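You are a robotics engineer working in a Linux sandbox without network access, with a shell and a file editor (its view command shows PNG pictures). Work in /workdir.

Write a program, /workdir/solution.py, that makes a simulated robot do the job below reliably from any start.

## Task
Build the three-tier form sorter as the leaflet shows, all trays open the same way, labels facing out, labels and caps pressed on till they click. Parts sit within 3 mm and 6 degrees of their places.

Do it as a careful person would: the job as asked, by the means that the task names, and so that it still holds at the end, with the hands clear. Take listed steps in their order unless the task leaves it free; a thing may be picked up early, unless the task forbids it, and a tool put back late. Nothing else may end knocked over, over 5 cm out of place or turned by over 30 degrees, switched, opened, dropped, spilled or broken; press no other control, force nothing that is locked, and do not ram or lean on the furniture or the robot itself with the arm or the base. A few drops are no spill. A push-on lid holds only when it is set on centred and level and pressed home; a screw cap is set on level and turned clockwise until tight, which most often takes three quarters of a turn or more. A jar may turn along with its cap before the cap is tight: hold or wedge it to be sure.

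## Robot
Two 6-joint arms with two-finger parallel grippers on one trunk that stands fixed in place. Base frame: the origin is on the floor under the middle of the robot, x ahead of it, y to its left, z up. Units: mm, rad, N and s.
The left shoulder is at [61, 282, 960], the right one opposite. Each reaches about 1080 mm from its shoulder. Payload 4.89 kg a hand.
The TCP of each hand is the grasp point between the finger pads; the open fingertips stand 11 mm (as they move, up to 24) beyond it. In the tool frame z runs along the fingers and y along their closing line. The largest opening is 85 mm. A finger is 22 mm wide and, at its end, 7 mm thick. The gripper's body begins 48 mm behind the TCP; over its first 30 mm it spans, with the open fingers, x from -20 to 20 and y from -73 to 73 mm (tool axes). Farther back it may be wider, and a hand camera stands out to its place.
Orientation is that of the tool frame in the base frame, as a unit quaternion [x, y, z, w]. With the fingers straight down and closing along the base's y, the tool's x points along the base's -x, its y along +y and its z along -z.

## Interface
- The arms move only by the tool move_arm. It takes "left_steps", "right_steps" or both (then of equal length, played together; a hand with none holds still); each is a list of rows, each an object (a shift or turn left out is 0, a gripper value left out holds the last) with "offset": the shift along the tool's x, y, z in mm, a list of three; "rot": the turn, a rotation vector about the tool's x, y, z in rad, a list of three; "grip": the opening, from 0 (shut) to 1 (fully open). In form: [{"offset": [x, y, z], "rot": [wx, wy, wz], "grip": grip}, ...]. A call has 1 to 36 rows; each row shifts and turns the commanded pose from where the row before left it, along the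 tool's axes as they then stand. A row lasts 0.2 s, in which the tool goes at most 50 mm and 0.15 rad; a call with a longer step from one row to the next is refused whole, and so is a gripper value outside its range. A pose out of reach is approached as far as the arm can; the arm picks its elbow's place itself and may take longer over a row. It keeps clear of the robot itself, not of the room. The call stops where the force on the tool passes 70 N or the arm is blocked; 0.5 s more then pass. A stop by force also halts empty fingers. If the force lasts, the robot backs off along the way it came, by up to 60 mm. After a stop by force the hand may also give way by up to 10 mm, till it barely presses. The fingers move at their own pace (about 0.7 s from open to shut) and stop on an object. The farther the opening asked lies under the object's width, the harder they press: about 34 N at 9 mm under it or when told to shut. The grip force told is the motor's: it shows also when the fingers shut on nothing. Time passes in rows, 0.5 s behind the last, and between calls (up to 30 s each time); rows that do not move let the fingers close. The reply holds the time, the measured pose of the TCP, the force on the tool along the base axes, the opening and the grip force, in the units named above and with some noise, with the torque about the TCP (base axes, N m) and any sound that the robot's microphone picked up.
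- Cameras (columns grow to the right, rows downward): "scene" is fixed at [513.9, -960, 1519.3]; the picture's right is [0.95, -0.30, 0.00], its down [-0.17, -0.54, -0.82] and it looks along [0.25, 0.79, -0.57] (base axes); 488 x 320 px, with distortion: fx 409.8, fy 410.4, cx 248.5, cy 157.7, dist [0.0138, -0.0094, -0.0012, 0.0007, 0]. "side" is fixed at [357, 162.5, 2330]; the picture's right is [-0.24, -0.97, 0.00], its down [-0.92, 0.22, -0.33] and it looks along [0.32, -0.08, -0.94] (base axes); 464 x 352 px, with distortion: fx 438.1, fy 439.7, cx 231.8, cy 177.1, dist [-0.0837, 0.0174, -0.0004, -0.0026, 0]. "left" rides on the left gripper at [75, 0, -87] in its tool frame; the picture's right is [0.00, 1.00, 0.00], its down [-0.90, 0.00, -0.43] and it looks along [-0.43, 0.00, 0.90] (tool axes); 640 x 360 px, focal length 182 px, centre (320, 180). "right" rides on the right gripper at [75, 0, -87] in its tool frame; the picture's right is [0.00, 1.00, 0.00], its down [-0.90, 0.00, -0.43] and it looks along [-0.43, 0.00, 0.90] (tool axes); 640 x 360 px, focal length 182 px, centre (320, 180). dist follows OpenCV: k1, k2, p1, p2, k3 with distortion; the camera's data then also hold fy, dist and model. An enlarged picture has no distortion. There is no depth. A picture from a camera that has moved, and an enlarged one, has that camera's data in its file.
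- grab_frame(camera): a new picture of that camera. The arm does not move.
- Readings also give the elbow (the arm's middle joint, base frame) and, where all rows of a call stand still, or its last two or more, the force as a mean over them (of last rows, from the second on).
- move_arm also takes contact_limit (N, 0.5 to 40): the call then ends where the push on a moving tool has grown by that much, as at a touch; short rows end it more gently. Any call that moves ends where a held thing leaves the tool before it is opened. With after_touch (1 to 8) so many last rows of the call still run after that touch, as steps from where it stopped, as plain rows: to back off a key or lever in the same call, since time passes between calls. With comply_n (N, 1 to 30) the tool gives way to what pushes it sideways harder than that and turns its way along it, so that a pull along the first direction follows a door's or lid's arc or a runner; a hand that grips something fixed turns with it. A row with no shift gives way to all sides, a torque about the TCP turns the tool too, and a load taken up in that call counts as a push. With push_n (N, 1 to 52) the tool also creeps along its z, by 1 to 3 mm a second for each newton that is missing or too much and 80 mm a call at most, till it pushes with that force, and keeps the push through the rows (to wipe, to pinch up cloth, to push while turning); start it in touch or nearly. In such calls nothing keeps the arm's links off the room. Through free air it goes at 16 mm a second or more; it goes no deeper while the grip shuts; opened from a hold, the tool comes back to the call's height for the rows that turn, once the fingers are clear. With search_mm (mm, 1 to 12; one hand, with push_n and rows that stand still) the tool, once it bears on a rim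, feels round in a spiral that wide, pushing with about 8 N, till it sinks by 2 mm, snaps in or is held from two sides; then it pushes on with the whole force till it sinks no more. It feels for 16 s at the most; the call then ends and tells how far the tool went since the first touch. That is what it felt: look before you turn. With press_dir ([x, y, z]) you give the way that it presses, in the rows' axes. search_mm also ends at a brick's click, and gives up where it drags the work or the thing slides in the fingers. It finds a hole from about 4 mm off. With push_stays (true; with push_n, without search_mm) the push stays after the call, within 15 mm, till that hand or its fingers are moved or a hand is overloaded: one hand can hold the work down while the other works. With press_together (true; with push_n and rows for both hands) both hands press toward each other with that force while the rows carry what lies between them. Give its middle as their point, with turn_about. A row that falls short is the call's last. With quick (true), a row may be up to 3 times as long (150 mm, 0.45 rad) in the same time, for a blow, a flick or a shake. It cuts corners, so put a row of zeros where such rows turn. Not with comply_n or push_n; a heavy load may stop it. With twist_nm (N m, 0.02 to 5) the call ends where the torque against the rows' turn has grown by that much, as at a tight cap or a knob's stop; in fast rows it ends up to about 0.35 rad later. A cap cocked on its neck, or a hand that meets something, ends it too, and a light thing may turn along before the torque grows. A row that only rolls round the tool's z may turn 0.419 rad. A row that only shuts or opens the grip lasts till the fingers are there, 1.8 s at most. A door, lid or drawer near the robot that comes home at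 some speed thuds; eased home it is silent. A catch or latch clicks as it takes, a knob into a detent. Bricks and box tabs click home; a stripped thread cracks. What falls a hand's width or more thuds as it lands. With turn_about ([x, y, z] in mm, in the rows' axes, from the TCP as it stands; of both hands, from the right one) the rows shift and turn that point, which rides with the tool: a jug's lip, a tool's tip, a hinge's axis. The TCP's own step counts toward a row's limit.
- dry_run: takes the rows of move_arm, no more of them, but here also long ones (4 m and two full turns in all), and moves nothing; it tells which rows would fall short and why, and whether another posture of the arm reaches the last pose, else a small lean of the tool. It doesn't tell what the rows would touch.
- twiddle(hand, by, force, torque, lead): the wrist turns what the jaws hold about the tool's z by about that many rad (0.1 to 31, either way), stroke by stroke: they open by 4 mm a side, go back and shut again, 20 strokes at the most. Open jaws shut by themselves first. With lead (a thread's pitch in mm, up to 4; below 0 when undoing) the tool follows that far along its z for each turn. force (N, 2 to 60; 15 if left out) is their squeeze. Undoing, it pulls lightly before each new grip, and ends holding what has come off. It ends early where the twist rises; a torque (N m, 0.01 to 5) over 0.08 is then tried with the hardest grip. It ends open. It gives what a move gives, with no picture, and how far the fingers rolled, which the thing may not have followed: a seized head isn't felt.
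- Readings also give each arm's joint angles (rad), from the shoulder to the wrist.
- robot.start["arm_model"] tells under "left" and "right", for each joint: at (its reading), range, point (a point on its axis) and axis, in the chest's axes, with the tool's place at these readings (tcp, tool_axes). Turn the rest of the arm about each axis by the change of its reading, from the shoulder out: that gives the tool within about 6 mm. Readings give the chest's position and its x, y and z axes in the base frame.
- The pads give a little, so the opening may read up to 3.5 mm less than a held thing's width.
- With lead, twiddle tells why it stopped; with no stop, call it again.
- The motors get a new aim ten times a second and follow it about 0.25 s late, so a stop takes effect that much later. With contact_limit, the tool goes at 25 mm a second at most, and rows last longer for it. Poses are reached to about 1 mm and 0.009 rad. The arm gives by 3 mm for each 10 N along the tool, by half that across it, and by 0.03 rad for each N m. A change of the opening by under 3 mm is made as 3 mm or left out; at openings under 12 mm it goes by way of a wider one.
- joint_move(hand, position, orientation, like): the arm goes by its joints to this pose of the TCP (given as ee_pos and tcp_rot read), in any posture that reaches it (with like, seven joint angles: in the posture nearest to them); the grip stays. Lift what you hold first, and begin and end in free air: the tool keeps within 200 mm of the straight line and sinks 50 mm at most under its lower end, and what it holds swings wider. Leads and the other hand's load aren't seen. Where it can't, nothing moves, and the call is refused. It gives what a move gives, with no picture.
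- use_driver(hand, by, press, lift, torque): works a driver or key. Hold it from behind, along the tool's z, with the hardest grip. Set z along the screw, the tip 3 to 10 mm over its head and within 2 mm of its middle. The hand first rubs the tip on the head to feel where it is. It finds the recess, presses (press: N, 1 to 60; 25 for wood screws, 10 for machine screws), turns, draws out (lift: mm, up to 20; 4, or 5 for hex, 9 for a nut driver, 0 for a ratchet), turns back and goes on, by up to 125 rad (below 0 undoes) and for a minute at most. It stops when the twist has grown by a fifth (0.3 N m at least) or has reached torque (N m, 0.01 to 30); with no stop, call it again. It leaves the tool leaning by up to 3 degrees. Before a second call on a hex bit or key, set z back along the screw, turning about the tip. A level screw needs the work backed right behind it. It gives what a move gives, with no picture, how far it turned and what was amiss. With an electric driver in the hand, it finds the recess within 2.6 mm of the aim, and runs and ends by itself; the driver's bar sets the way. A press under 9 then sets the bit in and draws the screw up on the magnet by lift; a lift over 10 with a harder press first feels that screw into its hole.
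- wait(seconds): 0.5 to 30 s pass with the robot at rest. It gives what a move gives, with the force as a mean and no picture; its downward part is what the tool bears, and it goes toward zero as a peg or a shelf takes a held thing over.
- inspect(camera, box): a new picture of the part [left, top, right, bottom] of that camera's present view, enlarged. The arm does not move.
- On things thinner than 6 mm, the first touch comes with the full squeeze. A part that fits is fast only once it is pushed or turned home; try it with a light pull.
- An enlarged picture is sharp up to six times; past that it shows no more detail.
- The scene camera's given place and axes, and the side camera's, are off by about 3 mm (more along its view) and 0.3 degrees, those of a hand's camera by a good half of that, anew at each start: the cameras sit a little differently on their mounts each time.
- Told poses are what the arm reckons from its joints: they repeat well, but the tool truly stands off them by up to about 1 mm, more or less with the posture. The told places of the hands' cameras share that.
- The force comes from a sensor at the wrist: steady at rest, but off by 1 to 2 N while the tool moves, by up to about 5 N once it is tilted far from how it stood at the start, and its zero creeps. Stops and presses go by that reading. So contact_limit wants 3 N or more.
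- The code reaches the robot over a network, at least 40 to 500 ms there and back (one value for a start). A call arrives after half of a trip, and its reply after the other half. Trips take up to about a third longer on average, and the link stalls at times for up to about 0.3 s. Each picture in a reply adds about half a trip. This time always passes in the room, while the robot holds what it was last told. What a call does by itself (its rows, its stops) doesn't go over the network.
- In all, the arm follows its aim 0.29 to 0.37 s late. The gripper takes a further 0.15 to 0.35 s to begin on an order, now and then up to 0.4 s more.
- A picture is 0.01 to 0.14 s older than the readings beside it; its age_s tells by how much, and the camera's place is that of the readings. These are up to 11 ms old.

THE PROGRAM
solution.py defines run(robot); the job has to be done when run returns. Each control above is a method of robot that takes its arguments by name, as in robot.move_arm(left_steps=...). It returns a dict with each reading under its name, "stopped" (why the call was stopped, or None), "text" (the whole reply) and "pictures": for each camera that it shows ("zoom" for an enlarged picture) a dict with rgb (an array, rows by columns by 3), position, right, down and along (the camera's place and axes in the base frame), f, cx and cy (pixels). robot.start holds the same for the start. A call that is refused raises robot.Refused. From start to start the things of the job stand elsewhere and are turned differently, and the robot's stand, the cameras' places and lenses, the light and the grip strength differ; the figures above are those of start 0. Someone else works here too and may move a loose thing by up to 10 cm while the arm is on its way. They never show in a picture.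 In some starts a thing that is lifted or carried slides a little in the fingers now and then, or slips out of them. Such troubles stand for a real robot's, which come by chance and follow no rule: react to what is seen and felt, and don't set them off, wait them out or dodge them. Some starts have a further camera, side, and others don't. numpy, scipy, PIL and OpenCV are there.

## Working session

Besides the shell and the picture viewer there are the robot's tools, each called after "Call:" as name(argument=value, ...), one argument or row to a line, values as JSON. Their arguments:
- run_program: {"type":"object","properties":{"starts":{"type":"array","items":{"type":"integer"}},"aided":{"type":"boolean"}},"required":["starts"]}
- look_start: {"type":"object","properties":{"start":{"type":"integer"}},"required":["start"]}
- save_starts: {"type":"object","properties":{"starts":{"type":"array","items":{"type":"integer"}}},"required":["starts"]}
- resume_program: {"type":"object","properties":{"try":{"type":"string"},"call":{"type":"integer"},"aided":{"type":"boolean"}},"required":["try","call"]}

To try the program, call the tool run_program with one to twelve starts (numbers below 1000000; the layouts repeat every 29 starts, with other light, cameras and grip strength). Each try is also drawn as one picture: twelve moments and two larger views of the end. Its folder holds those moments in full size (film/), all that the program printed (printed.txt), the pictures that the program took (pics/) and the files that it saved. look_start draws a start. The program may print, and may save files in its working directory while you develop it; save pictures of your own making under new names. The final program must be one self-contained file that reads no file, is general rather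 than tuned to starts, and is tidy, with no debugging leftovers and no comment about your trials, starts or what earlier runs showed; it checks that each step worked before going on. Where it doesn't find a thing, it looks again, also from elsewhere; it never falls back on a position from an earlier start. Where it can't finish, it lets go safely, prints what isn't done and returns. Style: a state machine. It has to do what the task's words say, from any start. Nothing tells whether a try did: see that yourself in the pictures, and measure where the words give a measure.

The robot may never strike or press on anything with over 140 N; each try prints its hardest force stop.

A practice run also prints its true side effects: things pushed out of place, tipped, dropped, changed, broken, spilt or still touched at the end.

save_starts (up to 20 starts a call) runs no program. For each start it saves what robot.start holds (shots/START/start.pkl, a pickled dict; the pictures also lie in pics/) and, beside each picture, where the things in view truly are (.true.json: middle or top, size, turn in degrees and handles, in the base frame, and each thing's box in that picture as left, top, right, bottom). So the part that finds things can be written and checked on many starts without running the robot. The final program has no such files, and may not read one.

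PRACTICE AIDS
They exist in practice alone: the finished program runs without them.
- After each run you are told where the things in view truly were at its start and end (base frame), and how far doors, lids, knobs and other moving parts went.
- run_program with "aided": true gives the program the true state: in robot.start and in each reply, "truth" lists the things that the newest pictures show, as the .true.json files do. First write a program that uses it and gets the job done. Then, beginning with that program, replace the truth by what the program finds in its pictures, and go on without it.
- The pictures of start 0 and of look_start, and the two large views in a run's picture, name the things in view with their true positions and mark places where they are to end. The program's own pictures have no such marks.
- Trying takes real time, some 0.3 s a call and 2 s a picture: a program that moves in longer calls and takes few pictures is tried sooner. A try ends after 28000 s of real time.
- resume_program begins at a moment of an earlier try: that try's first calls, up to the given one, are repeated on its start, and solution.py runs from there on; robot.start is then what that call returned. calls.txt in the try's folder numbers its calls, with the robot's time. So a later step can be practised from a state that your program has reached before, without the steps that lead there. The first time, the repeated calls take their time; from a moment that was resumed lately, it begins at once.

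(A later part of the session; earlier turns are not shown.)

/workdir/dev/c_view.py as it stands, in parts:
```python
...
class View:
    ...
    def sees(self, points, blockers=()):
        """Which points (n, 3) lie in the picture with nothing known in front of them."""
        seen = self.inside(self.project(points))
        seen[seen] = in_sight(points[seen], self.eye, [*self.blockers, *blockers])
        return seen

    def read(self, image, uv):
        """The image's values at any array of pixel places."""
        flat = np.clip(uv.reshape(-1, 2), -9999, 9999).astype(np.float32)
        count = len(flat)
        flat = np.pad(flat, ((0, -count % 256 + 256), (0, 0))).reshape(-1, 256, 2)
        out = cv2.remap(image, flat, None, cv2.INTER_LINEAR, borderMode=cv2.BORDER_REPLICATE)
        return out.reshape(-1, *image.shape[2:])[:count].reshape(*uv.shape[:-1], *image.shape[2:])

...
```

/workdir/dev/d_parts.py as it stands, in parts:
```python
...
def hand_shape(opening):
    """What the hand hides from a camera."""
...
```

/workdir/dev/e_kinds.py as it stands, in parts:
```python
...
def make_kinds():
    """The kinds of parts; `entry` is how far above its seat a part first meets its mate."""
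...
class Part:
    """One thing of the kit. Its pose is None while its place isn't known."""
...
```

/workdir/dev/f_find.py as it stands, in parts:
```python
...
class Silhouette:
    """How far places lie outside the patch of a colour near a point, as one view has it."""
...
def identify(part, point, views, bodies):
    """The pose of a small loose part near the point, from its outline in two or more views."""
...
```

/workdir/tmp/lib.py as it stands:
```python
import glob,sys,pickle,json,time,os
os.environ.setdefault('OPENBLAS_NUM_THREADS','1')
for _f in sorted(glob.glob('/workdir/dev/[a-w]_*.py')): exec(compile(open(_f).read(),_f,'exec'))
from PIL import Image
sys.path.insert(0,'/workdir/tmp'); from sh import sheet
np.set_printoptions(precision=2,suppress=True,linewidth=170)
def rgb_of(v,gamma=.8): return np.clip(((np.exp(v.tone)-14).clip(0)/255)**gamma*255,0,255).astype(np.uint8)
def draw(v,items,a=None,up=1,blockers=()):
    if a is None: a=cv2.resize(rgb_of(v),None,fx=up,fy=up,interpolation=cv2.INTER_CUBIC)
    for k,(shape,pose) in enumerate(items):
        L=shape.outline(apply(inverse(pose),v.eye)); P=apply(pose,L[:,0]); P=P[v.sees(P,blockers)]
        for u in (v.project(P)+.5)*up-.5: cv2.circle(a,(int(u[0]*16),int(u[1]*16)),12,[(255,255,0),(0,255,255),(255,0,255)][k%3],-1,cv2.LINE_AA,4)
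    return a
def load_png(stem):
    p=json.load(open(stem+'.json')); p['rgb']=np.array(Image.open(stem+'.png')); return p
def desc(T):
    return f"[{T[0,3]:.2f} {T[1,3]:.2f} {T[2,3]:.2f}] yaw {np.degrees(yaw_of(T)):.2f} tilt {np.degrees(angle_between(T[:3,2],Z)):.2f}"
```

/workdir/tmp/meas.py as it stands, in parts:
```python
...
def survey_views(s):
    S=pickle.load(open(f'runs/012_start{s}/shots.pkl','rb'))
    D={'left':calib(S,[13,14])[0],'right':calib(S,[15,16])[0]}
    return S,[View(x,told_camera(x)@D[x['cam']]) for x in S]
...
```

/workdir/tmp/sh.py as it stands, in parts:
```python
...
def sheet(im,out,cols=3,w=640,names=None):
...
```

View /workdir/tmp/a.png

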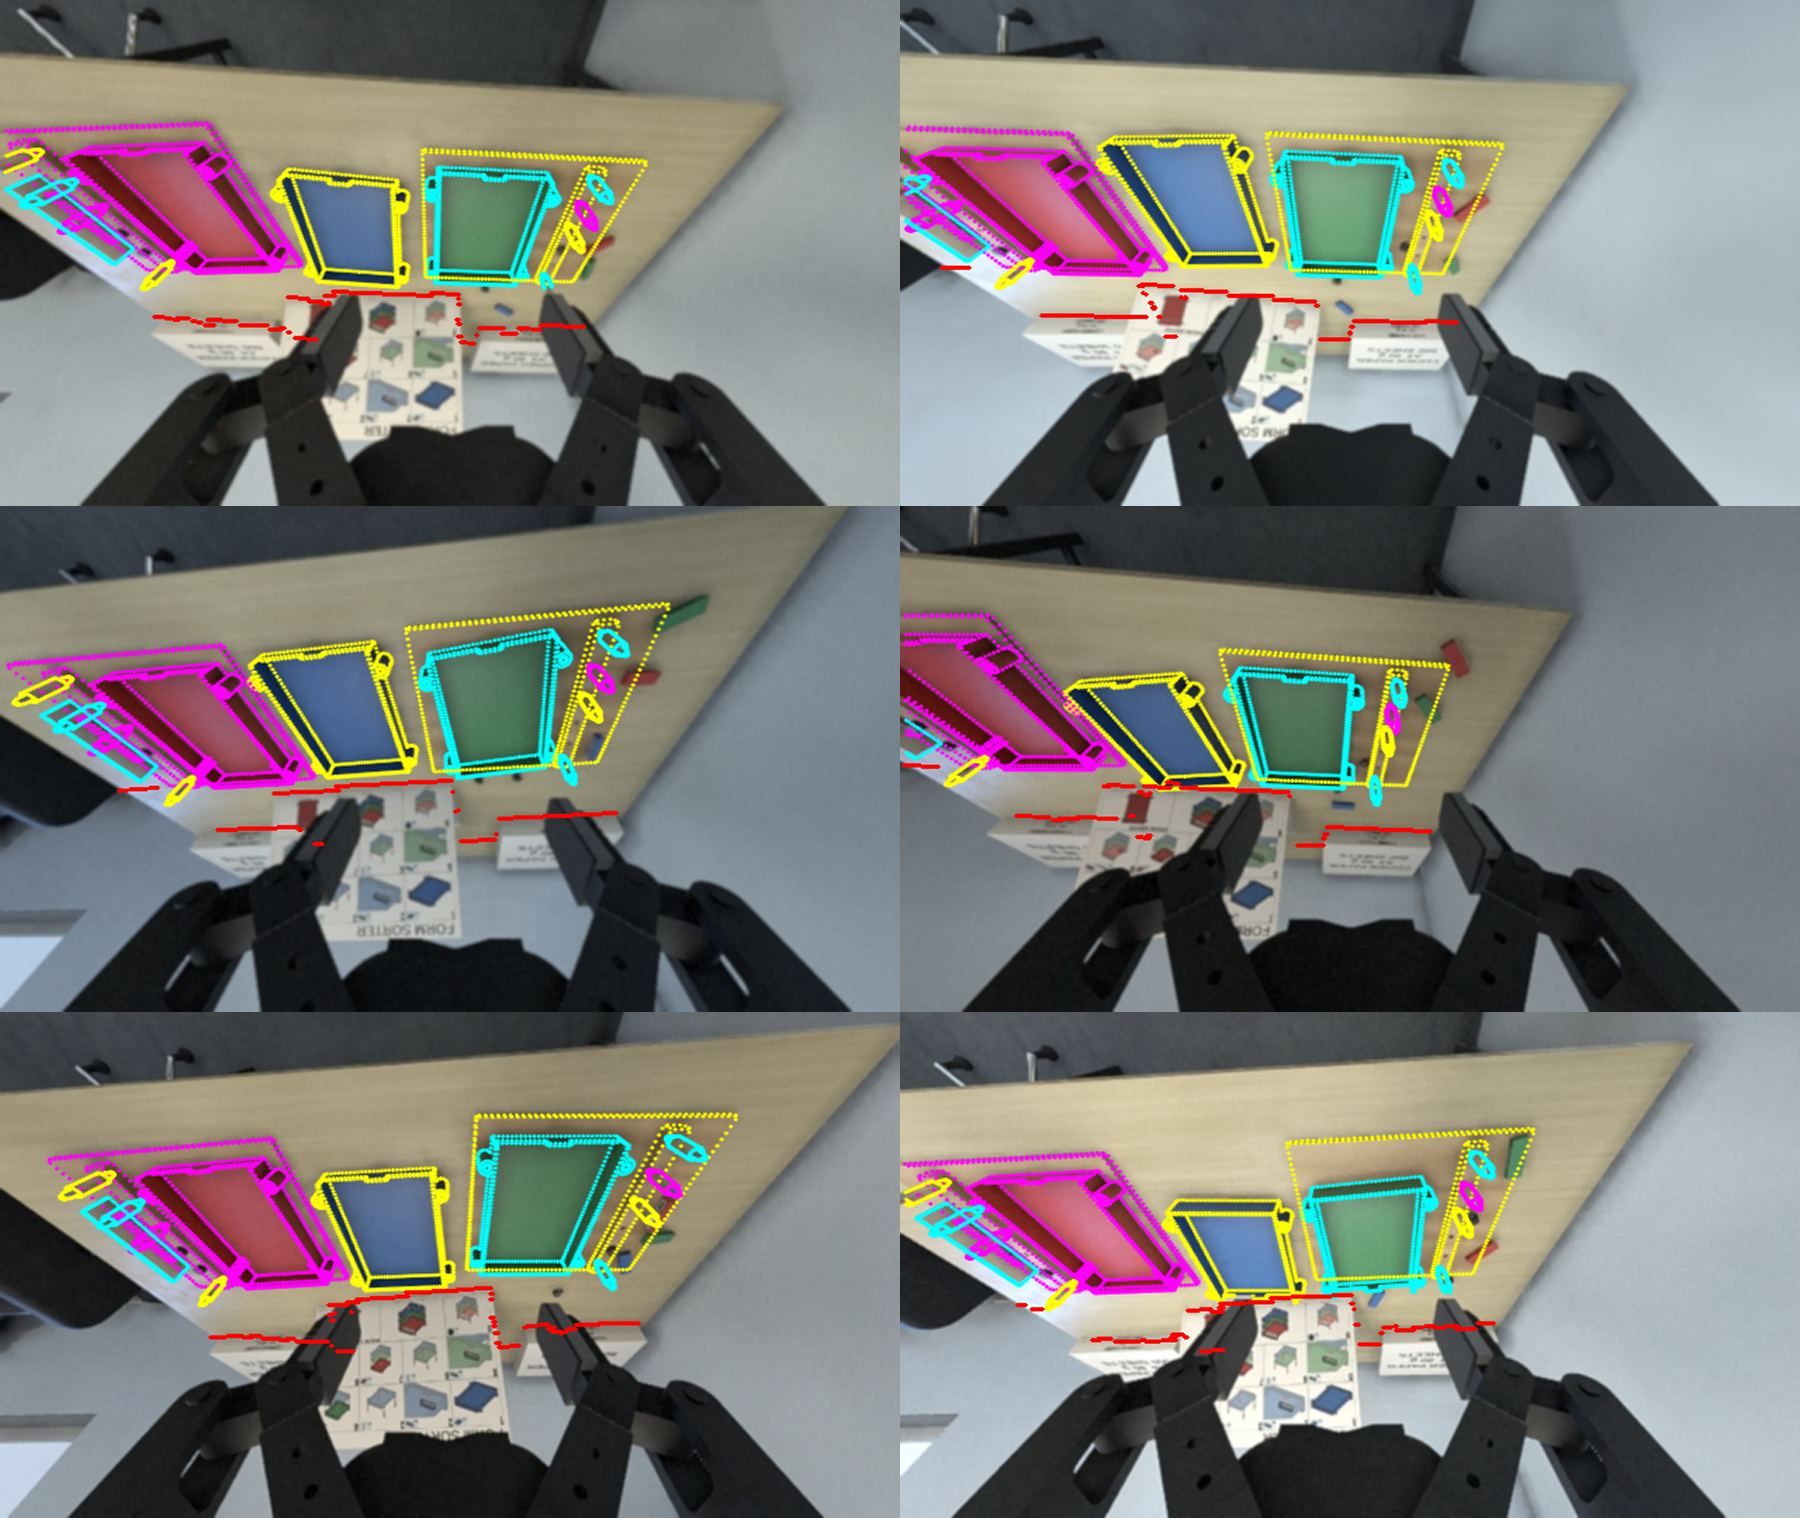

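```bash
cd /workdir; cat > tmp/t6.py <<'E'
exec(open('tmp/meas.py').read().split("if __name__")[0])
K=make_kinds()
S,V=survey_views(38)
for x,v in zip(S,V): v.blockers=[(hand_shape(85),x['tool'])]
tiles=[v for x,v in zip(S,V) if x['tag'][:3] in('til','mid','sec')]
ims=[]
for c,pt in (('red',(686,383,746)),('green',(766,360,754)),('black',(893,257,757))):
  pt=np.array(pt,float)
  for v in tiles:
    if v.sees(pt[None])[0]:
        o=Silhouette(v,c,pt,31 if c!='black' else 16,[],c!='black'); print(c,o.area,o.middle,v.eye)
        ims.append(np.dstack([np.clip(o.misfit*60,0,255).astype(np.uint8)]*3))
sheet(ims,'tmp/a.png',8,200)
p=Part('l',K['label'],'red'); print(desc(identify(p,np.array((686,383,746.)),tiles,[])))
E
python tmp/t6.py
```

```text
red 1282.75 [683.03 383.18 746.08] [ 683.31  183.96 1067.32]
red 1245.0 [682.87 383.27 746.14] [ 683.11  184.26 1067.32]
green 1142.5 [763.33 360.63 753.65] [ 683.31  183.96 1067.32]
green 1123.25 [763.49 360.62 753.69] [ 683.11  184.26 1067.32]
green 1010.0 [767.28 362.41 755.37] [ 800.71  171.42 1053.66]
black 235.75 [889.7  259.19 755.28] [ 683.11  184.26 1067.32]
black 280.75 [890.05 258.8  756.61] [ 801.21  171.42 1053.45]
black 249.5 [889.8  259.47 756.72] [ 801.01  171.52 1053.45]
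black 203.25 [889.58 259.79 756.74] [ 800.71  171.42 1053.66]
[683.22 383.27 743.20] yaw 128.20 tilt 46.30
```

View /workdir/tmp/a.png

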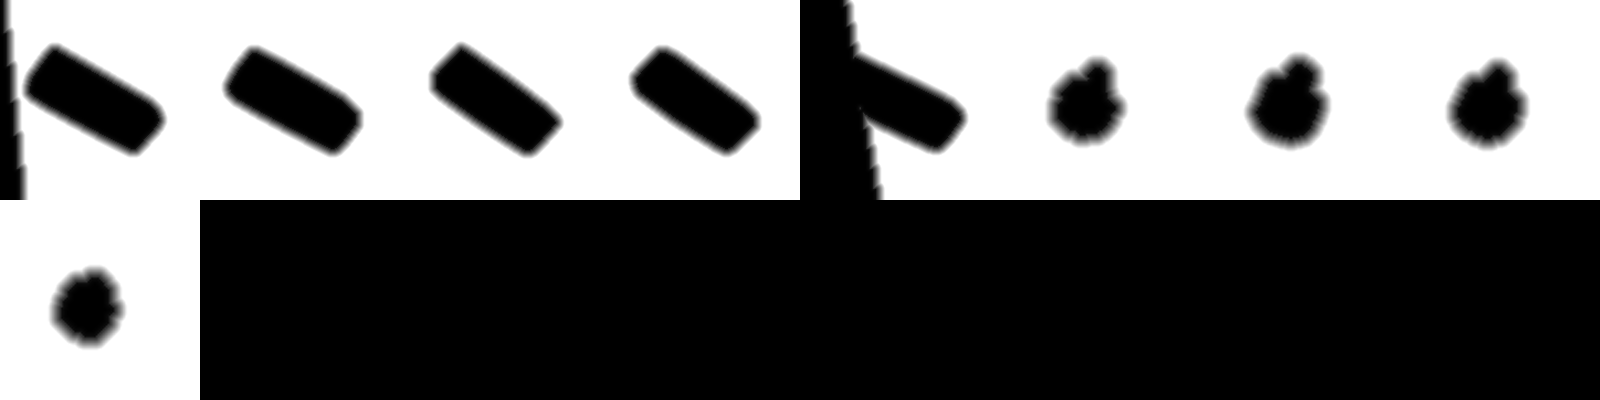

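```bash
cd /workdir && ls dev tmp | head -80 && wc -l dev/*.py && cat dev/a_math.py dev/b_shape.py
```

```text
dev:
a_math.py
b_shape.py
base0.py
c_view.py
d_parts.py
e1.py
e2.py
e3.py
e4.py
e5.py
e6.py
e7.py
e8.py
e_kinds.py
f_find.py
x_rig.py

tmp:
a.png
b.png
ba.pkl
ba.py
c.py
fing.py
k.py
lib.py
m1.py
meas.py
mont.py
mount.pkl
ortho.py
reach.py
sh.py
sheet.py
side_0.png
side_12.png
side_18.png
side_24.png
side_6.png
t1.py
t2.py
t3.py
t4.py
t5.py
t6.py
tr.py
tri.py
  168 dev/a_math.py
  101 dev/b_shape.py
   41 dev/base0.py
  226 dev/c_view.py
   93 dev/d_parts.py
   28 dev/e1.py
   25 dev/e2.py
    6 dev/e3.py
   28 dev/e4.py
   36 dev/e5.py
   29 dev/e6.py
   34 dev/e7.py
   21 dev/e8.py
   76 dev/e_kinds.py
  222 dev/f_find.py
   71 dev/x_rig.py
 1205 total
"""Builds the three-tier form sorter that the leaflet shows. Units: mm, rad, N."""
import collections
import functools
import itertools
import math

import cv2
import numpy as np
from scipy import ndimage
from scipy.optimize import least_squares
from scipy.spatial.transform import Rotation

X, Y, Z = np.eye(3)
HANDS = ("left", "right")
DOWN = np.diag([-1.0, 1.0, -1.0])


class Setback(Exception):
    """A step did not work out; it may be tried again after a new look."""


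# ------------------------------------------------------------------ frames

def unit(v):
    v = np.asarray(v, float)
    return v / (np.linalg.norm(v, axis=-1, keepdims=True) + 1e-12)


def turn(rotvec):
    return Rotation.from_rotvec(np.array(rotvec, float)).as_matrix()


def rotvec(R):
    return Rotation.from_matrix(np.array(R)).as_rotvec()


def wrap(angle):
    return (angle + np.pi) % (2 * np.pi) - np.pi


def frame(p=(0, 0, 0), R=None):
    T = np.eye(4)
    T[:3, 3] = p
    if R is not None:
        T[:3, :3] = R
    return T


def flat_frame(x, y, z, yaw):
    return frame((x, y, z), turn(Z * yaw))


def inverse(T):
    return frame(-T[:3, :3].T @ T[:3, 3], T[:3, :3].T)


def apply(T, points):
    return np.asarray(points, float) @ T[:3, :3].T + T[:3, 3]


def shifted(T, by):
    """The frame moved along the base axes."""
    return frame(T[:3, 3] + by, T[:3, :3])


def yaw_of(T):
    return math.atan2(T[1, 0], T[0, 0])


def angle_between(a, b):
    return math.acos(float(np.clip(unit(a) @ unit(b), -1, 1)))


def axes_from(z, y):
    """Axes with this z, and y as near to the given one as may be."""
    z = unit(z)
    x = unit(np.cross(y, z))
    return np.column_stack([x, np.cross(z, x), z])


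def swing(a, b):
    """The least turn that takes direction a to direction b."""
    axis = np.cross(a, b)
    if np.linalg.norm(axis) < 1e-9:
        axis = np.cross(a, X if abs(unit(a)[0]) < 0.9 else Y)
    return turn(unit(axis) * angle_between(a, b))


def gap_between(A, B):
    """Distance and angle between two frames."""
    return (float(np.linalg.norm(A[:3, 3] - B[:3, 3])),
            float(np.linalg.norm(rotvec(A[:3, :3].T @ B[:3, :3]))))


def blend(A, B, share):
    return frame(A[:3, 3] + share * (B[:3, 3] - A[:3, 3]),
                 A[:3, :3] @ turn(share * rotvec(A[:3, :3].T @ B[:3, :3])))


# -------------------------------------------------------------- kinematics

class Kinematics:
    """One arm, in the posture with the elbow up and the wrist ahead of the forearm."""

    def __init__(self, start, hand):
        model = start["arm_model"][hand]
        used = [0, 1, 3, 4, 5, 6]
        point = np.array(model["point"], float)[used] + start["chest position"]
        axis = np.array(model["axis"], float)[used]
        tcp = np.array(model["tcp"], float) + start["chest position"]
        self.range = np.array(model["range"], float)[used]
        self.base = point[0]
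        self.side = 1.0 if self.base[1] > 0 else -1.0
        across = unit(axis[1])
        self.lateral = (point - self.base) @ across
        plane = point - self.lateral[:, None] * across
        self.upper = np.linalg.norm(plane[2] - plane[1])
        self.fore = np.linalg.norm(plane[3] - plane[2])
        self.wrist = abs((point[5] - point[4]) @ unit(axis[4]))
        self.hand = -(point[4] - tcp) @ np.array(model["tool_axes"][2], float)

    def _plane(self, heading):
        c, s, o = np.cos(heading), np.sin(heading), np.zeros_like(heading)
        return np.stack([c, s, o], -1), np.stack([-s, c, o], -1)

    def solve(self, poses):
        """Joint angles for tool poses (n, 4, 4), and how much room is left to the limits."""
        poses = np.asarray(poses).reshape(-1, 4, 4)
        x, z = poses[:, :3, 0], poses[:, :3, 2]
        centre = poses[:, :3, 3] - self.hand * z - self.base
        radius = np.maximum(np.hypot(centre[:, 0], centre[:, 1]), 1.0)
        heading = (np.arctan2(centre[:, 1], centre[:, 0])
                   - np.arcsin(np.clip(self.lateral[4] / radius, -1, 1)))
        u, n = self._plane(heading)
        e = unit(np.cross(z, n))
        w = centre - self.wrist * e
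        out, up = (w * u).sum(1), w[:, 2]
        span = np.hypot(out, up)
        elbow = np.arccos(np.clip((span ** 2 - self.upper ** 2 - self.fore ** 2)
                                  / (2 * self.upper * self.fore), -1, 1))
        lift = np.arctan2(out, up) - np.arctan2(self.fore * np.sin(elbow),
                                                self.upper + self.fore * np.cos(elbow))
        pitch = lift + elbow + np.arctan2(e[:, 2], (e * u).sum(1))
        sway = np.arccos(np.clip(-self.side * (z * n).sum(1), -1, 1))
        roll = self.side * np.arctan2((np.cross(z, e) * x).sum(1), -(e * x).sum(1))
        q = np.stack([-self.side * heading, lift, elbow, pitch, sway, roll], 1)
        room = np.minimum(q - self.range[:, 0], self.range[:, 1] - q).min(1)
        room = np.minimum(room, np.minimum(elbow - 0.12, np.sin(sway) - 0.3))
        return q, room

    def links(self, q):
        """Tool poses and the points along the arm for joint angles (n, 6)."""
        q = np.asarray(q, float).reshape(-1, 6)
        u, n = self._plane(-self.side * q[:, 0])

        def ray(angle):
            return np.sin(angle)[:, None] * u + np.cos(angle)[:, None] * Z

        elbow = self.base + self.upper * ray(q[:, 1])
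        end = elbow + self.fore * ray(q[:, 1] + q[:, 2])
        e = ray(q[:, 1] + q[:, 2] - q[:, 3] + np.pi / 2)
        bend = end + self.lateral[4] * n
        centre = bend + self.wrist * e
        z = np.sin(q[:, 4:5]) * np.cross(n, e) - self.side * np.cos(q[:, 4:5]) * n
        x = -np.cos(q[:, 5:6]) * e + self.side * np.sin(q[:, 5:6]) * np.cross(z, e)
        poses = np.tile(np.eye(4), (len(q), 1, 1))
        poses[:, :3] = np.stack([x, np.cross(z, x), z, centre + self.hand * z], -1)
        return poses, dict(n=n, e=e, z=z, elbow=elbow, end=end, bend=bend, centre=centre)


# ------------------------------------------------------------------ shapes

class Shape:
    """A body of boxes (three ranges each) and upright rods (x, y, z0, z1, r0, r1).

    Rings (x, y, z, r) and closed paths are further lines that show on it.
    """

    def __init__(self, boxes=(), rods=(), rings=(), paths=(), pitch=4.0):
        boxes = np.sort(np.array(boxes, float).reshape(-1, 3, 2), axis=2)
        self.low, self.high = boxes[..., 0], boxes[..., 1]
        self.rods = np.array(rods, float).reshape(-1, 6)
        self.radii = self.rods[:, 4:].max(1)
        self.pitch = pitch
        lines = [np.zeros((0, 2, 3))]
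        lines += [self._box_lines(low, high) for low, high in zip(self.low, self.high)]
        lines += [self._ring(x, y, z, r) for x, y, z0, z1, r0, r1 in self.rods
                  for z, r in ((z0, r0), (z1, r1))]
        creases = np.concatenate(lines)
        self.lines = np.concatenate(
            [creases[self._is_crease(creases)]] + [self._ring(*ring) for ring in rings]
            + [self._line(a, b) for path in paths for a, b in zip(path, np.roll(path, 1, 0))])
        self.points = self.lines[:, 0]
        extent = np.vstack([self.points, self.low, self.high])
        self.least, self.most = extent.min(0), extent.max(0)
        self.middle = (self.least + self.most) / 2
        self.size = float(np.linalg.norm(self.most - self.middle))

    def _line(self, a, b):
        a, b = np.array(a, float), np.array(b, float)
        count = max(1, round(np.linalg.norm(b - a) / self.pitch))
        points = a + (np.arange(count)[:, None] + 0.5) / count * (b - a)
        return np.stack([points, np.tile(unit(b - a), (count, 1))], 1)

    def _ring(self, x, y, z, r):
        angle = np.linspace(0, 2 * np.pi, max(16, round(7 * r / self.pitch)), endpoint=False)
        c, s, o = np.cos(angle), np.sin(angle), np.zeros_like(angle)
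        return np.stack([np.stack([x + r * c, y + r * s, z + o], 1), np.stack([-s, c, o], 1)], 1)

    def _box_lines(self, low, high):
        corners = np.array(list(itertools.product((0, 1), repeat=3)))
        return np.concatenate([self._line(np.where(a, high, low), np.where(b, high, low))
                               for a, b in itertools.combinations(corners, 2)
                               if np.abs(a - b).sum() == 1])

    def _is_crease(self, lines):
        points, along = lines[:, 0], lines[:, 1]
        u = np.where(np.abs(along[:, 2:]) > 0.9, X, Z)
        v = np.cross(along, u)
        filled = sum(self.distance(points + 0.4 * (a * u + b * v)) < 0
                     for a in (-1, 1) for b in (-1, 1))
        return filled % 2 == 1

    def distance(self, points):
        """How far the points lie outside the body."""
        nearest = np.full(points.shape[:-1], np.inf)
        for low, high in zip(self.low, self.high):
            out = np.maximum(low - points, points - high)
            far = np.maximum(out, 0)
            nearest = np.minimum(nearest, np.sqrt(np.einsum("...i,...i", far, far))
                                 + np.minimum(out.max(-1), 0))
        for (x, y, z0, z1), r in zip(self.rods[:, :4], self.radii):
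            a = np.hypot(points[..., 0] - x, points[..., 1] - y) - r
            b = np.maximum(z0 - points[..., 2], points[..., 2] - z1)
            nearest = np.minimum(nearest, np.hypot(np.maximum(a, 0), np.maximum(b, 0))
                                 + np.minimum(np.maximum(a, b), 0))
        return nearest

    def hides(self, points, eye, slack=0.3):
        """Whether the body, made smaller by the slack, stands between the eye and each point."""
        way = (eye - points)[:, None] + 1e-7
        p = points[:, None]
        a, b = (self.low + slack - p) / way, (self.high - slack - p) / way
        enter, leave = np.minimum(a, b).max(2), np.maximum(a, b).min(2)
        hidden = (np.maximum(enter, 0) < np.minimum(leave, 1)).any(1)
        off = p[..., :2] - self.rods[:, :2]
        run = (way[..., :2] ** 2).sum(2)
        mid = -(off * way[..., :2]).sum(2) / run
        radii = self.rods[:, 4:].min(1) - slack
        half = np.sqrt(np.maximum(mid ** 2 - ((off ** 2).sum(2) - radii ** 2) / run, 0))
        a = (self.rods[:, 2] + slack - p[..., 2]) / way[..., 2]
        b = (self.rods[:, 3] - slack - p[..., 2]) / way[..., 2]
        enter = np.maximum(np.minimum(a, b), mid - half)
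        leave = np.minimum(np.maximum(a, b), mid + half)
        return hidden | (np.maximum(enter, 0) < np.minimum(leave, 1)).any(1)

    def outline(self, eye):
        """The points and directions of the lines that the eye sees."""
        lines = [self.lines]
        for x, y, z0, z1, r0, r1 in self.rods:
            span = math.hypot(eye[0] - x, eye[1] - y)
            if span > 1.5 * r0:
                for side in (-1, 1):
                    angle = math.atan2(eye[1] - y, eye[0] - x) + side * math.acos(r0 / span)
                    c, s = math.cos(angle), math.sin(angle)
                    lines.append(self._line((x + r0 * c, y + r0 * s, z0),
                                            (x + r1 * c, y + r1 * s, z1)))
        lines = np.concatenate(lines)
        return lines[~self.hides(lines[:, 0], eye)]
```

```bash
cd /workdir && cat dev/c_view.py dev/d_parts.py
```

```text
# ---------------------------------------------------------------- pictures

def told_camera(picture):
    axes = np.column_stack([picture["right"], picture["down"], picture["along"]])
    u, _, vt = np.linalg.svd(axes)
    return frame(picture["position"], u @ vt)


def in_sight(points, eye, bodies):
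    """Which points (n, 3) have none of the bodies (shape, pose) between them and the eye."""
    free = np.ones(len(points), bool)
    way = points - eye
    length = np.einsum("ij,ij->i", way, way) + 1e-9
    for shape, pose in bodies:
        middle = apply(pose, shape.middle) - eye
        miss = middle - way * np.clip(way @ middle / length, 0, 1)[:, None]
        near = free & (np.einsum("ij,ij->i", miss, miss) < shape.size ** 2)
        if near.any():
            back = inverse(pose)
            free[near] = ~shape.hides(apply(back, points[near]), apply(back, eye), 0.05)
    return free


class View:
    """A picture, the camera that took it, and the bodies (shape, pose) that may block it."""

    def __init__(self, picture, camera, blockers=()):
        rgb = np.asarray(picture["rgb"])[..., :3].astype(np.float32)
        self.height, self.width = rgb.shape[:2]
        self.f, self.cx, self.cy = picture["f"], picture["cx"] - 0.5, picture["cy"] - 0.5
        self.camera, self.eye = camera, camera[:3, 3]
        self.blockers = list(blockers)
        self.tone = np.log(cv2.GaussianBlur(rgb, (0, 0), 0.8) + 14.0)
        self.light, self.warmth = self._wood()
        self.masks = {}

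    def _wood(self):
        """The brightness and the warmth (red over blue) of the bare wood."""
        r, g, b = self.tone[::4, ::4].reshape(-1, 3).T
        wood = (r - b > 0.18) & (r - g > -0.12) & (r - g < 0.35) & (g - b > 0.12) & (g > 4.0)
        if wood.mean() < 0.01:
            return float(np.percentile(g, 75)), 0.45
        return float(np.median(g[wood])), float(np.median((r - b)[wood]))

    def mask(self, colour):
        """The pixels that have a colour, as ones among zeros."""
        if colour not in self.masks:
            r, g, b = cv2.split(self.tone)
            plain = (r - b < 0.45 * self.warmth) & (b - r < 0.35) & (np.abs(2 * g - r - b) < 0.24)
            brightest = np.maximum(np.maximum(r, g), b)
            self.masks[colour] = {
                "red": lambda: (r - g > 0.4) & (r - g > 1.6 * (g - b)),
                "green": lambda: (g - r > 0.17) & (g - b > 0.08),
                "blue": lambda: (b - r > 0.25) & (b - g > 0.08),
                "black": lambda: plain & (g < self.light - 0.3) | (brightest < self.light - 0.95),
                "pale": lambda: plain & (g >= self.light - 0.3),
                "wood": lambda: ((r - b > 0.6 * self.warmth) & (r - g < 0.4) & (g - r < 0.15)
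                                 & (g > self.light - 0.8)),
            }[colour]().astype(np.uint8)
        return self.masks[colour]

    def shows(self, colour, points):
        """Whether the picture has the colour where these points lie."""
        uv = self.project(points)
        return (self.read(self.mask(colour), uv) > 0) & self.inside(uv)

    def project(self, points):
        v = (np.asarray(points, float) - self.eye) @ self.camera[:3, :3]
        depth = np.maximum(v[..., 2], 1e-3)
        return np.stack([self.cx + self.f * v[..., 0] / depth,
                         self.cy + self.f * v[..., 1] / depth], -1)

    def rays(self, uv):
        uv = np.asarray(uv, float)
        v = np.stack([(uv[..., 0] - self.cx) / self.f, (uv[..., 1] - self.cy) / self.f,
                      np.ones(uv.shape[:-1])], -1)
        return unit(v @ self.camera[:3, :3].T)

    def on_level(self, uv, z):
        d = self.rays(uv)
        return self.eye + d * ((z - self.eye[2]) / np.minimum(d[..., 2:], -1e-3))

    def scale(self, point):
        """Pixels to the millimetre at this point."""
        return self.f / max((np.asarray(point) - self.eye) @ self.camera[:3, 2], 30.0)

    def inside(self, uv, border=3):
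        return ((uv[..., 0] >= border) & (uv[..., 0] < self.width - border)
                & (uv[..., 1] >= border) & (uv[..., 1] < self.height - border))

    def sees(self, points, blockers=()):
        """Which points (n, 3) lie in the picture with nothing known in front of them."""
        seen = self.inside(self.project(points))
        seen[seen] = in_sight(points[seen], self.eye, [*self.blockers, *blockers])
        return seen

    def read(self, image, uv):
        """The image's values at any array of pixel places."""
        flat = np.clip(uv.reshape(-1, 2), -9999, 9999).astype(np.float32)
        count = len(flat)
        flat = np.pad(flat, ((0, -count % 256 + 256), (0, 0))).reshape(-1, 256, 2)
        out = cv2.remap(image, flat, None, cv2.INTER_LINEAR, borderMode=cv2.BORDER_REPLICATE)
        return out.reshape(-1, *image.shape[2:])[:count].reshape(*uv.shape[:-1], *image.shape[2:])

    def steps(self, uv, normal, count, spacing):
        """How strongly the colour changes across each point, from -count to count steps."""
        along = spacing * np.arange(-count - 1, count + 2)
        tangent = normal[:, None, ::-1] * (1, -1)
        line = uv[:, None] + along[:, None] * normal[:, None]
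        profile = sum(self.read(self.tone, line + k * tangent) for k in (-2, -1, 0, 1, 2)) / 5
        change = (profile[:, 2:] - profile[:, :-2]) / 2
        light = change.mean(2, keepdims=True)
        return np.sqrt(light[..., 0] ** 2 + 2.5 * ((change - light) ** 2).sum(2))

    def blobs(self, colour, level, width, least, most):
        """Middles of the patches of a colour that are as wide and as large (mm, mm2) as asked."""
        scale = self.scale(self.on_level((self.width / 2, self.height / 3), level))
        disc = cv2.getStructuringElement(cv2.MORPH_ELLIPSE, (1 + 2 * int(0.4 * width * scale),) * 2)
        mask = cv2.morphologyEx(self.mask(colour), cv2.MORPH_OPEN, disc)
        _, _, stats, middles = cv2.connectedComponentsWithStats(mask)
        found = []
        for pixels, uv in zip(stats[1:, cv2.CC_STAT_AREA], middles[1:]):
            point = self.on_level(uv, level)
            area = pixels * (self.rays(uv) @ self.camera[:3, 2]) / self.scale(point) ** 2
            if least < area < most and self.sees(point[None])[0]:
                found.append(uv)
        return found


# ------------------------------------------------- fitting shapes to edges

Fit = collections.namedtuple("Fit", "pose share count")
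EDGE = 0.022
CHANCE = np.random.default_rng(1).uniform(-1, 1, (1500, 6))


def nudged(pose, step, axes, about):
    """The pose shifted by step[:3] and turned by step[3:] round a point, in the given axes."""
    R = turn(axes @ step[3:])
    return frame(about + axes @ step[:3] + R @ (pose[:3, 3] - about), R @ pose[:3, :3])


def edge_table(shape, pose, views, blockers, about, reach, count):
    """For each line point that is seen: how a change of pose moves it, and the edges near it."""
    rates, strengths = [np.zeros((0, 6))], [np.zeros((0, 2 * count + 1))]
    for view in views:
        lines = shape.outline(apply(inverse(pose), view.eye))
        points, along = apply(pose, lines[:, 0]), lines[:, 1] @ pose[:3, :3].T
        seen = view.sees(points, blockers)
        seen &= np.linalg.norm(np.cross(along, unit(points - view.eye)), axis=1) > 0.2
        if not seen.any():
            continue
        points, uv = points[seen], view.project(points[seen])
        normal = unit(view.project(points + 0.1 * along[seen]) - uv)[:, ::-1] * (1, -1)
        spacing = max(1.0, reach * view.scale(points.mean(0)) / count)
        rate = np.stack([((view.project(points + 0.1 * e) - uv) * normal).sum(1)
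                         for e in (X, Y, Z)], 1) / (0.1 * spacing)
        rates.append(np.hstack([rate, np.cross(points - about, rate)]))
        strengths.append(view.steps(uv, normal, count, spacing))
    return np.concatenate(rates), np.concatenate(strengths)


def nearest_edges(strength):
    """Offset and clearness of the likeliest edge in each row of the table."""
    count = strength.shape[1] // 2 - 1
    mid = strength[:, 1:-1]
    peak = (mid >= strength[:, :-2]) & (mid > strength[:, 2:])
    clear = peak * mid ** 2 / (mid ** 2 + EDGE ** 2)
    offsets = np.arange(-count, count + 1)
    best = (clear * np.exp(-0.5 * (offsets / count) ** 2)).argmax(1)
    row = np.arange(len(best))
    a, b, c = (strength[row, best + k] for k in range(3))
    fine = np.clip(0.5 * (a - c) / np.minimum(a - 2 * b + c, -1e-9), -0.5, 0.5)
    return offsets[best] + fine, clear[row, best]


def best_step(rate, strength, spread):
    """The change of pose within the spread that lays the most lines on edges."""
    count = strength.shape[1] // 2
    thin = slice(None, None, 1 + len(rate) // 500)
    clear = strength[thin] ** 2 / (strength[thin] ** 2 + 4 * EDGE ** 2)
    row, best = np.arange(len(clear)), np.zeros(6)
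    for width in (1.0, 0.35, 0.12):
        steps = np.vstack([best, best + width * spread * CHANCE])
        column = np.clip(np.rint(steps @ rate[thin].T) + count, 0, 2 * count).astype(int)
        worth = clear[row, column].mean(1) - 0.004 * ((steps / spread) ** 2).sum(1)
        best = steps[worth.argmax()]
    return best


def fit(shape, pose, views, spread, blockers=(), axes=np.eye(3), about=None):
    """Moves a shape onto the edges in the views.

    The spread tells how far the pose may be off: three shifts and three turns in the given axes.
    The result tells which share of the visible line points, of how many, lies on an edge.
    """
    spread = np.maximum(np.array(spread, float), 1e-6)
    about = apply(pose, shape.middle) if about is None else about
    basis = np.kron(np.eye(2), axes)
    reach = spread[:3].max() + min(shape.size, 100) * spread[3:].max()
    total = np.zeros(6)

    def table(reach, count):
        rate, strength = edge_table(shape, nudged(pose, total, axes, about), views, blockers,
                                    about + axes @ total[:3], reach, count)
        return rate @ basis, strength

    for share in (1.0, 0.3):
        rate, strength = table(1.3 * share * reach, 16)
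        if len(rate) < 8:
            return Fit(pose, 0.0, 0)
        total += best_step(rate, strength, share * spread)
    for count in (5, 4, 3, 3):
        rate, strength = table(0.0, count)
        offset, clear = nearest_edges(strength)
        step = np.zeros(6)
        for _ in range(4):
            weight = clear / (1 + (offset - rate @ step) ** 2 / (0.25 * count) ** 2)
            weight /= 1 + len(rate) / 60
            step = np.linalg.solve((rate.T * weight) @ rate + np.diag(1 / spread ** 2),
                                   (rate.T * weight) @ offset - total / spread ** 2)
        total += step
    on_edge = clear * (np.abs(offset - rate @ step) < 1.2)
    return Fit(nudged(pose, total, axes, about), on_edge.sum() / max(len(rate), 1), len(rate))


# ------------------------------------------------------ the parts of the kit

TRAY_HEIGHT, TIER = 36.0, 76.0
HOLES = [(90.0, 91.0), (90.0, -91.0), (-90.0, 91.0), (-90.0, -91.0)]
GUIDE_X = 70.0
RAIL_RISERS, RAIL_CAPS = (-115.0, -69.0, -23.0, 115.0), (23.0, 69.0)
BOARD_TOP, RAIL_TOP, HOLDER_Y = 8.0, 24.0, 50.0
SLOT = np.array([(-2.5, -16, -10), (-2.5, 16, -10), (2.5, 16, -10), (2.5, -16, -10)], float)
WINDOW = np.array([(-6, -25, -7), (-6, 25, -7), (-6, 25, 7), (-6, -25, 7)], float)


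def tray_shape(guides):
    """Origin under the middle of the floor, x toward the back wall."""
    boxes = [[(-117, 117), (-83, 83), (0, 3)], [(114, 117), (-80, 80), (3, 36)],
             [(-117, -114), (-80, 80), (3, 16)], [(-117, -114), (-15, 15), (16, 26)]]
    for side in (-1, 1):
        boxes.append([(-117, 117), (80 * side, 83 * side), (3, 36)])
        for way in (-1, 1) if guides else ():
            boxes.append([(GUIDE_X + 4.5 * way, GUIDE_X + 6.5 * way), (72 * side, 80 * side), (3, 36)])
    return Shape(boxes, rods=[(x, y, 0, 36, 9.5, 9.5) for x, y in HOLES],
                 rings=[(x, y, 36, 4.25) for x, y in HOLES], pitch=6)


def rack_shape(side):
    """A packing board with its rail; origin on the table under the middle of the rail."""
    boxes = [[(-140, 140), (-255 * side, 75 * side), (0, BOARD_TOP)],
             [(-130, 130), (-12, 12), (BOARD_TOP, RAIL_TOP)]]
    for way in (-1, 1) if side < 0 else ():
        boxes.append([(-50, 50), (2.6 * way - HOLDER_Y, 8.5 * way - HOLDER_Y), (BOARD_TOP, 20)])
    return Shape(boxes, pitch=8)


PLAIN_TRAY, TOP_TRAY = tray_shape(False), tray_shape(True)
RISER_SHAPE = Shape(rods=[(0, 0, -20, 20, 7, 7), (0, 0, -29, 29, 4, 4), (0, 0, 29, 34, 4, 2),
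                          (0, 0, -34, -29, 2, 4)], rings=[(0, 0, 34, 2), (0, 0, -34, 2)], pitch=2)
CAP_SHAPE = Shape(rods=[(0, 0, -7, 3, 9, 9), (0, 0, 3, 7, 9, 6), (0, 0, -15, -7, 4, 4)],
                  rings=[(0, 0, 3, 9), (0, 0, 7, 6)], pitch=2)
LABEL_SHAPE = Shape([[(-5.9, 5.9), (-28.9, 28.9), (-9.9, 9.9)]], pitch=2.5)
DIVIDER_SHAPE = Shape([[(-2, 2), (-78.5, 78.5), (-20, 20)]], pitch=4)


# ---------------------------------------------------------------- the hand

def finger_tip(opening):
    """How far the fingertips stand beyond the TCP."""
    return math.sqrt(57.5 ** 2 - (opening / 2 - 5.6) ** 2) - 33.0


def finger_lines(opening):
    """The outline of the two finger plates as the hand's own camera sees it."""
    tip, paths = finger_tip(opening), []
    for side in (-1, 1):
        y, back = side * opening / 2, side * (opening / 2 + 6.5)
        paths += [[(-11, y, tip - 24), (-11, y, tip - 8)], [(-4, y, tip), (4, y, tip)],
                  [(10.15, y + side, tip - 2.2), (10.15, back - side, tip - 2.2)],
                  [(11, back, tip - 15), (11, back, tip - 7)],
                  [(11, y + 2.5 * side, tip - 37.5), (11, back - 0.5 * side, tip - 37.5)]]
    return Shape(paths=paths, pitch=1.0)


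@functools.lru_cache(maxsize=None)
def hand_shape(opening):
    """What the hand hides from a camera."""
    tip, half = finger_tip(opening), opening / 2
    boxes = [[(-21, 21), (-43, 43), (-100, -47)]]
    for side in (-1, 1):
        for x, y0, y1, z0, z1 in ((11.3, half + 0.3, half + 7.3, tip - 38, tip + 0.3),
                                  (8, half + 7, half + 15, tip - 45, tip - 5),
                                  (20, half - 1, half + 36, tip - 60, tip - 38),
                                  (20, half * 0.6 - 1, half + 36, -95, tip - 48)):
            boxes.append([(-x, x), (side * y0, side * y1), (z0, z1)])
    return Shape(boxes, rods=[(0, 0, -290, -100, 42, 42)], pitch=100)


@functools.lru_cache(maxsize=None)
def hand_balls(opening):
    """Balls (x, y, z, r) in the tool frame that fill the gripper, its camera and the last joint."""
    tip, half = finger_tip(opening), opening / 2
    balls = [(0, 0, z, 43) for z in range(-130, -281, -30)]
    balls += [(81, 0, -107, 24), (58, 0, -121, 17), (-40, 0, -100, 22), (-40, 0, -122, 22)]
    for side in (-1, 1):
        balls += [(x, side * (half + y), tip - 0.5, 0.5)
                  for x in (-10.5, -5, 0, 5, 10.5) for y in (0.5, 6.5)]
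        balls += [(x, side * (half + 3.5), tip - z, 3.5)
                  for x in (-7.5, 0, 7.5) for z in (4, 10, 16, 23, 31)]
        balls += [(x, side * (half + 9.5), tip - z, 4.5) for x in (-3.5, 3.5) for z in (12, 20, 29)]
        balls += [(0, side * (half + 14), tip - 38, 10), (0, side * 8, -66, 20), (0, side * 22, -85, 22)]
        for x in (-7, 7):
            balls += [(x, side * (half + 8), tip - 49, 13), (x, side * (half + 21), tip - 52, 13),
                      (x, side * (half / 2 + 29), tip / 2 - 64, 15)]
    return np.array(balls, float)
```

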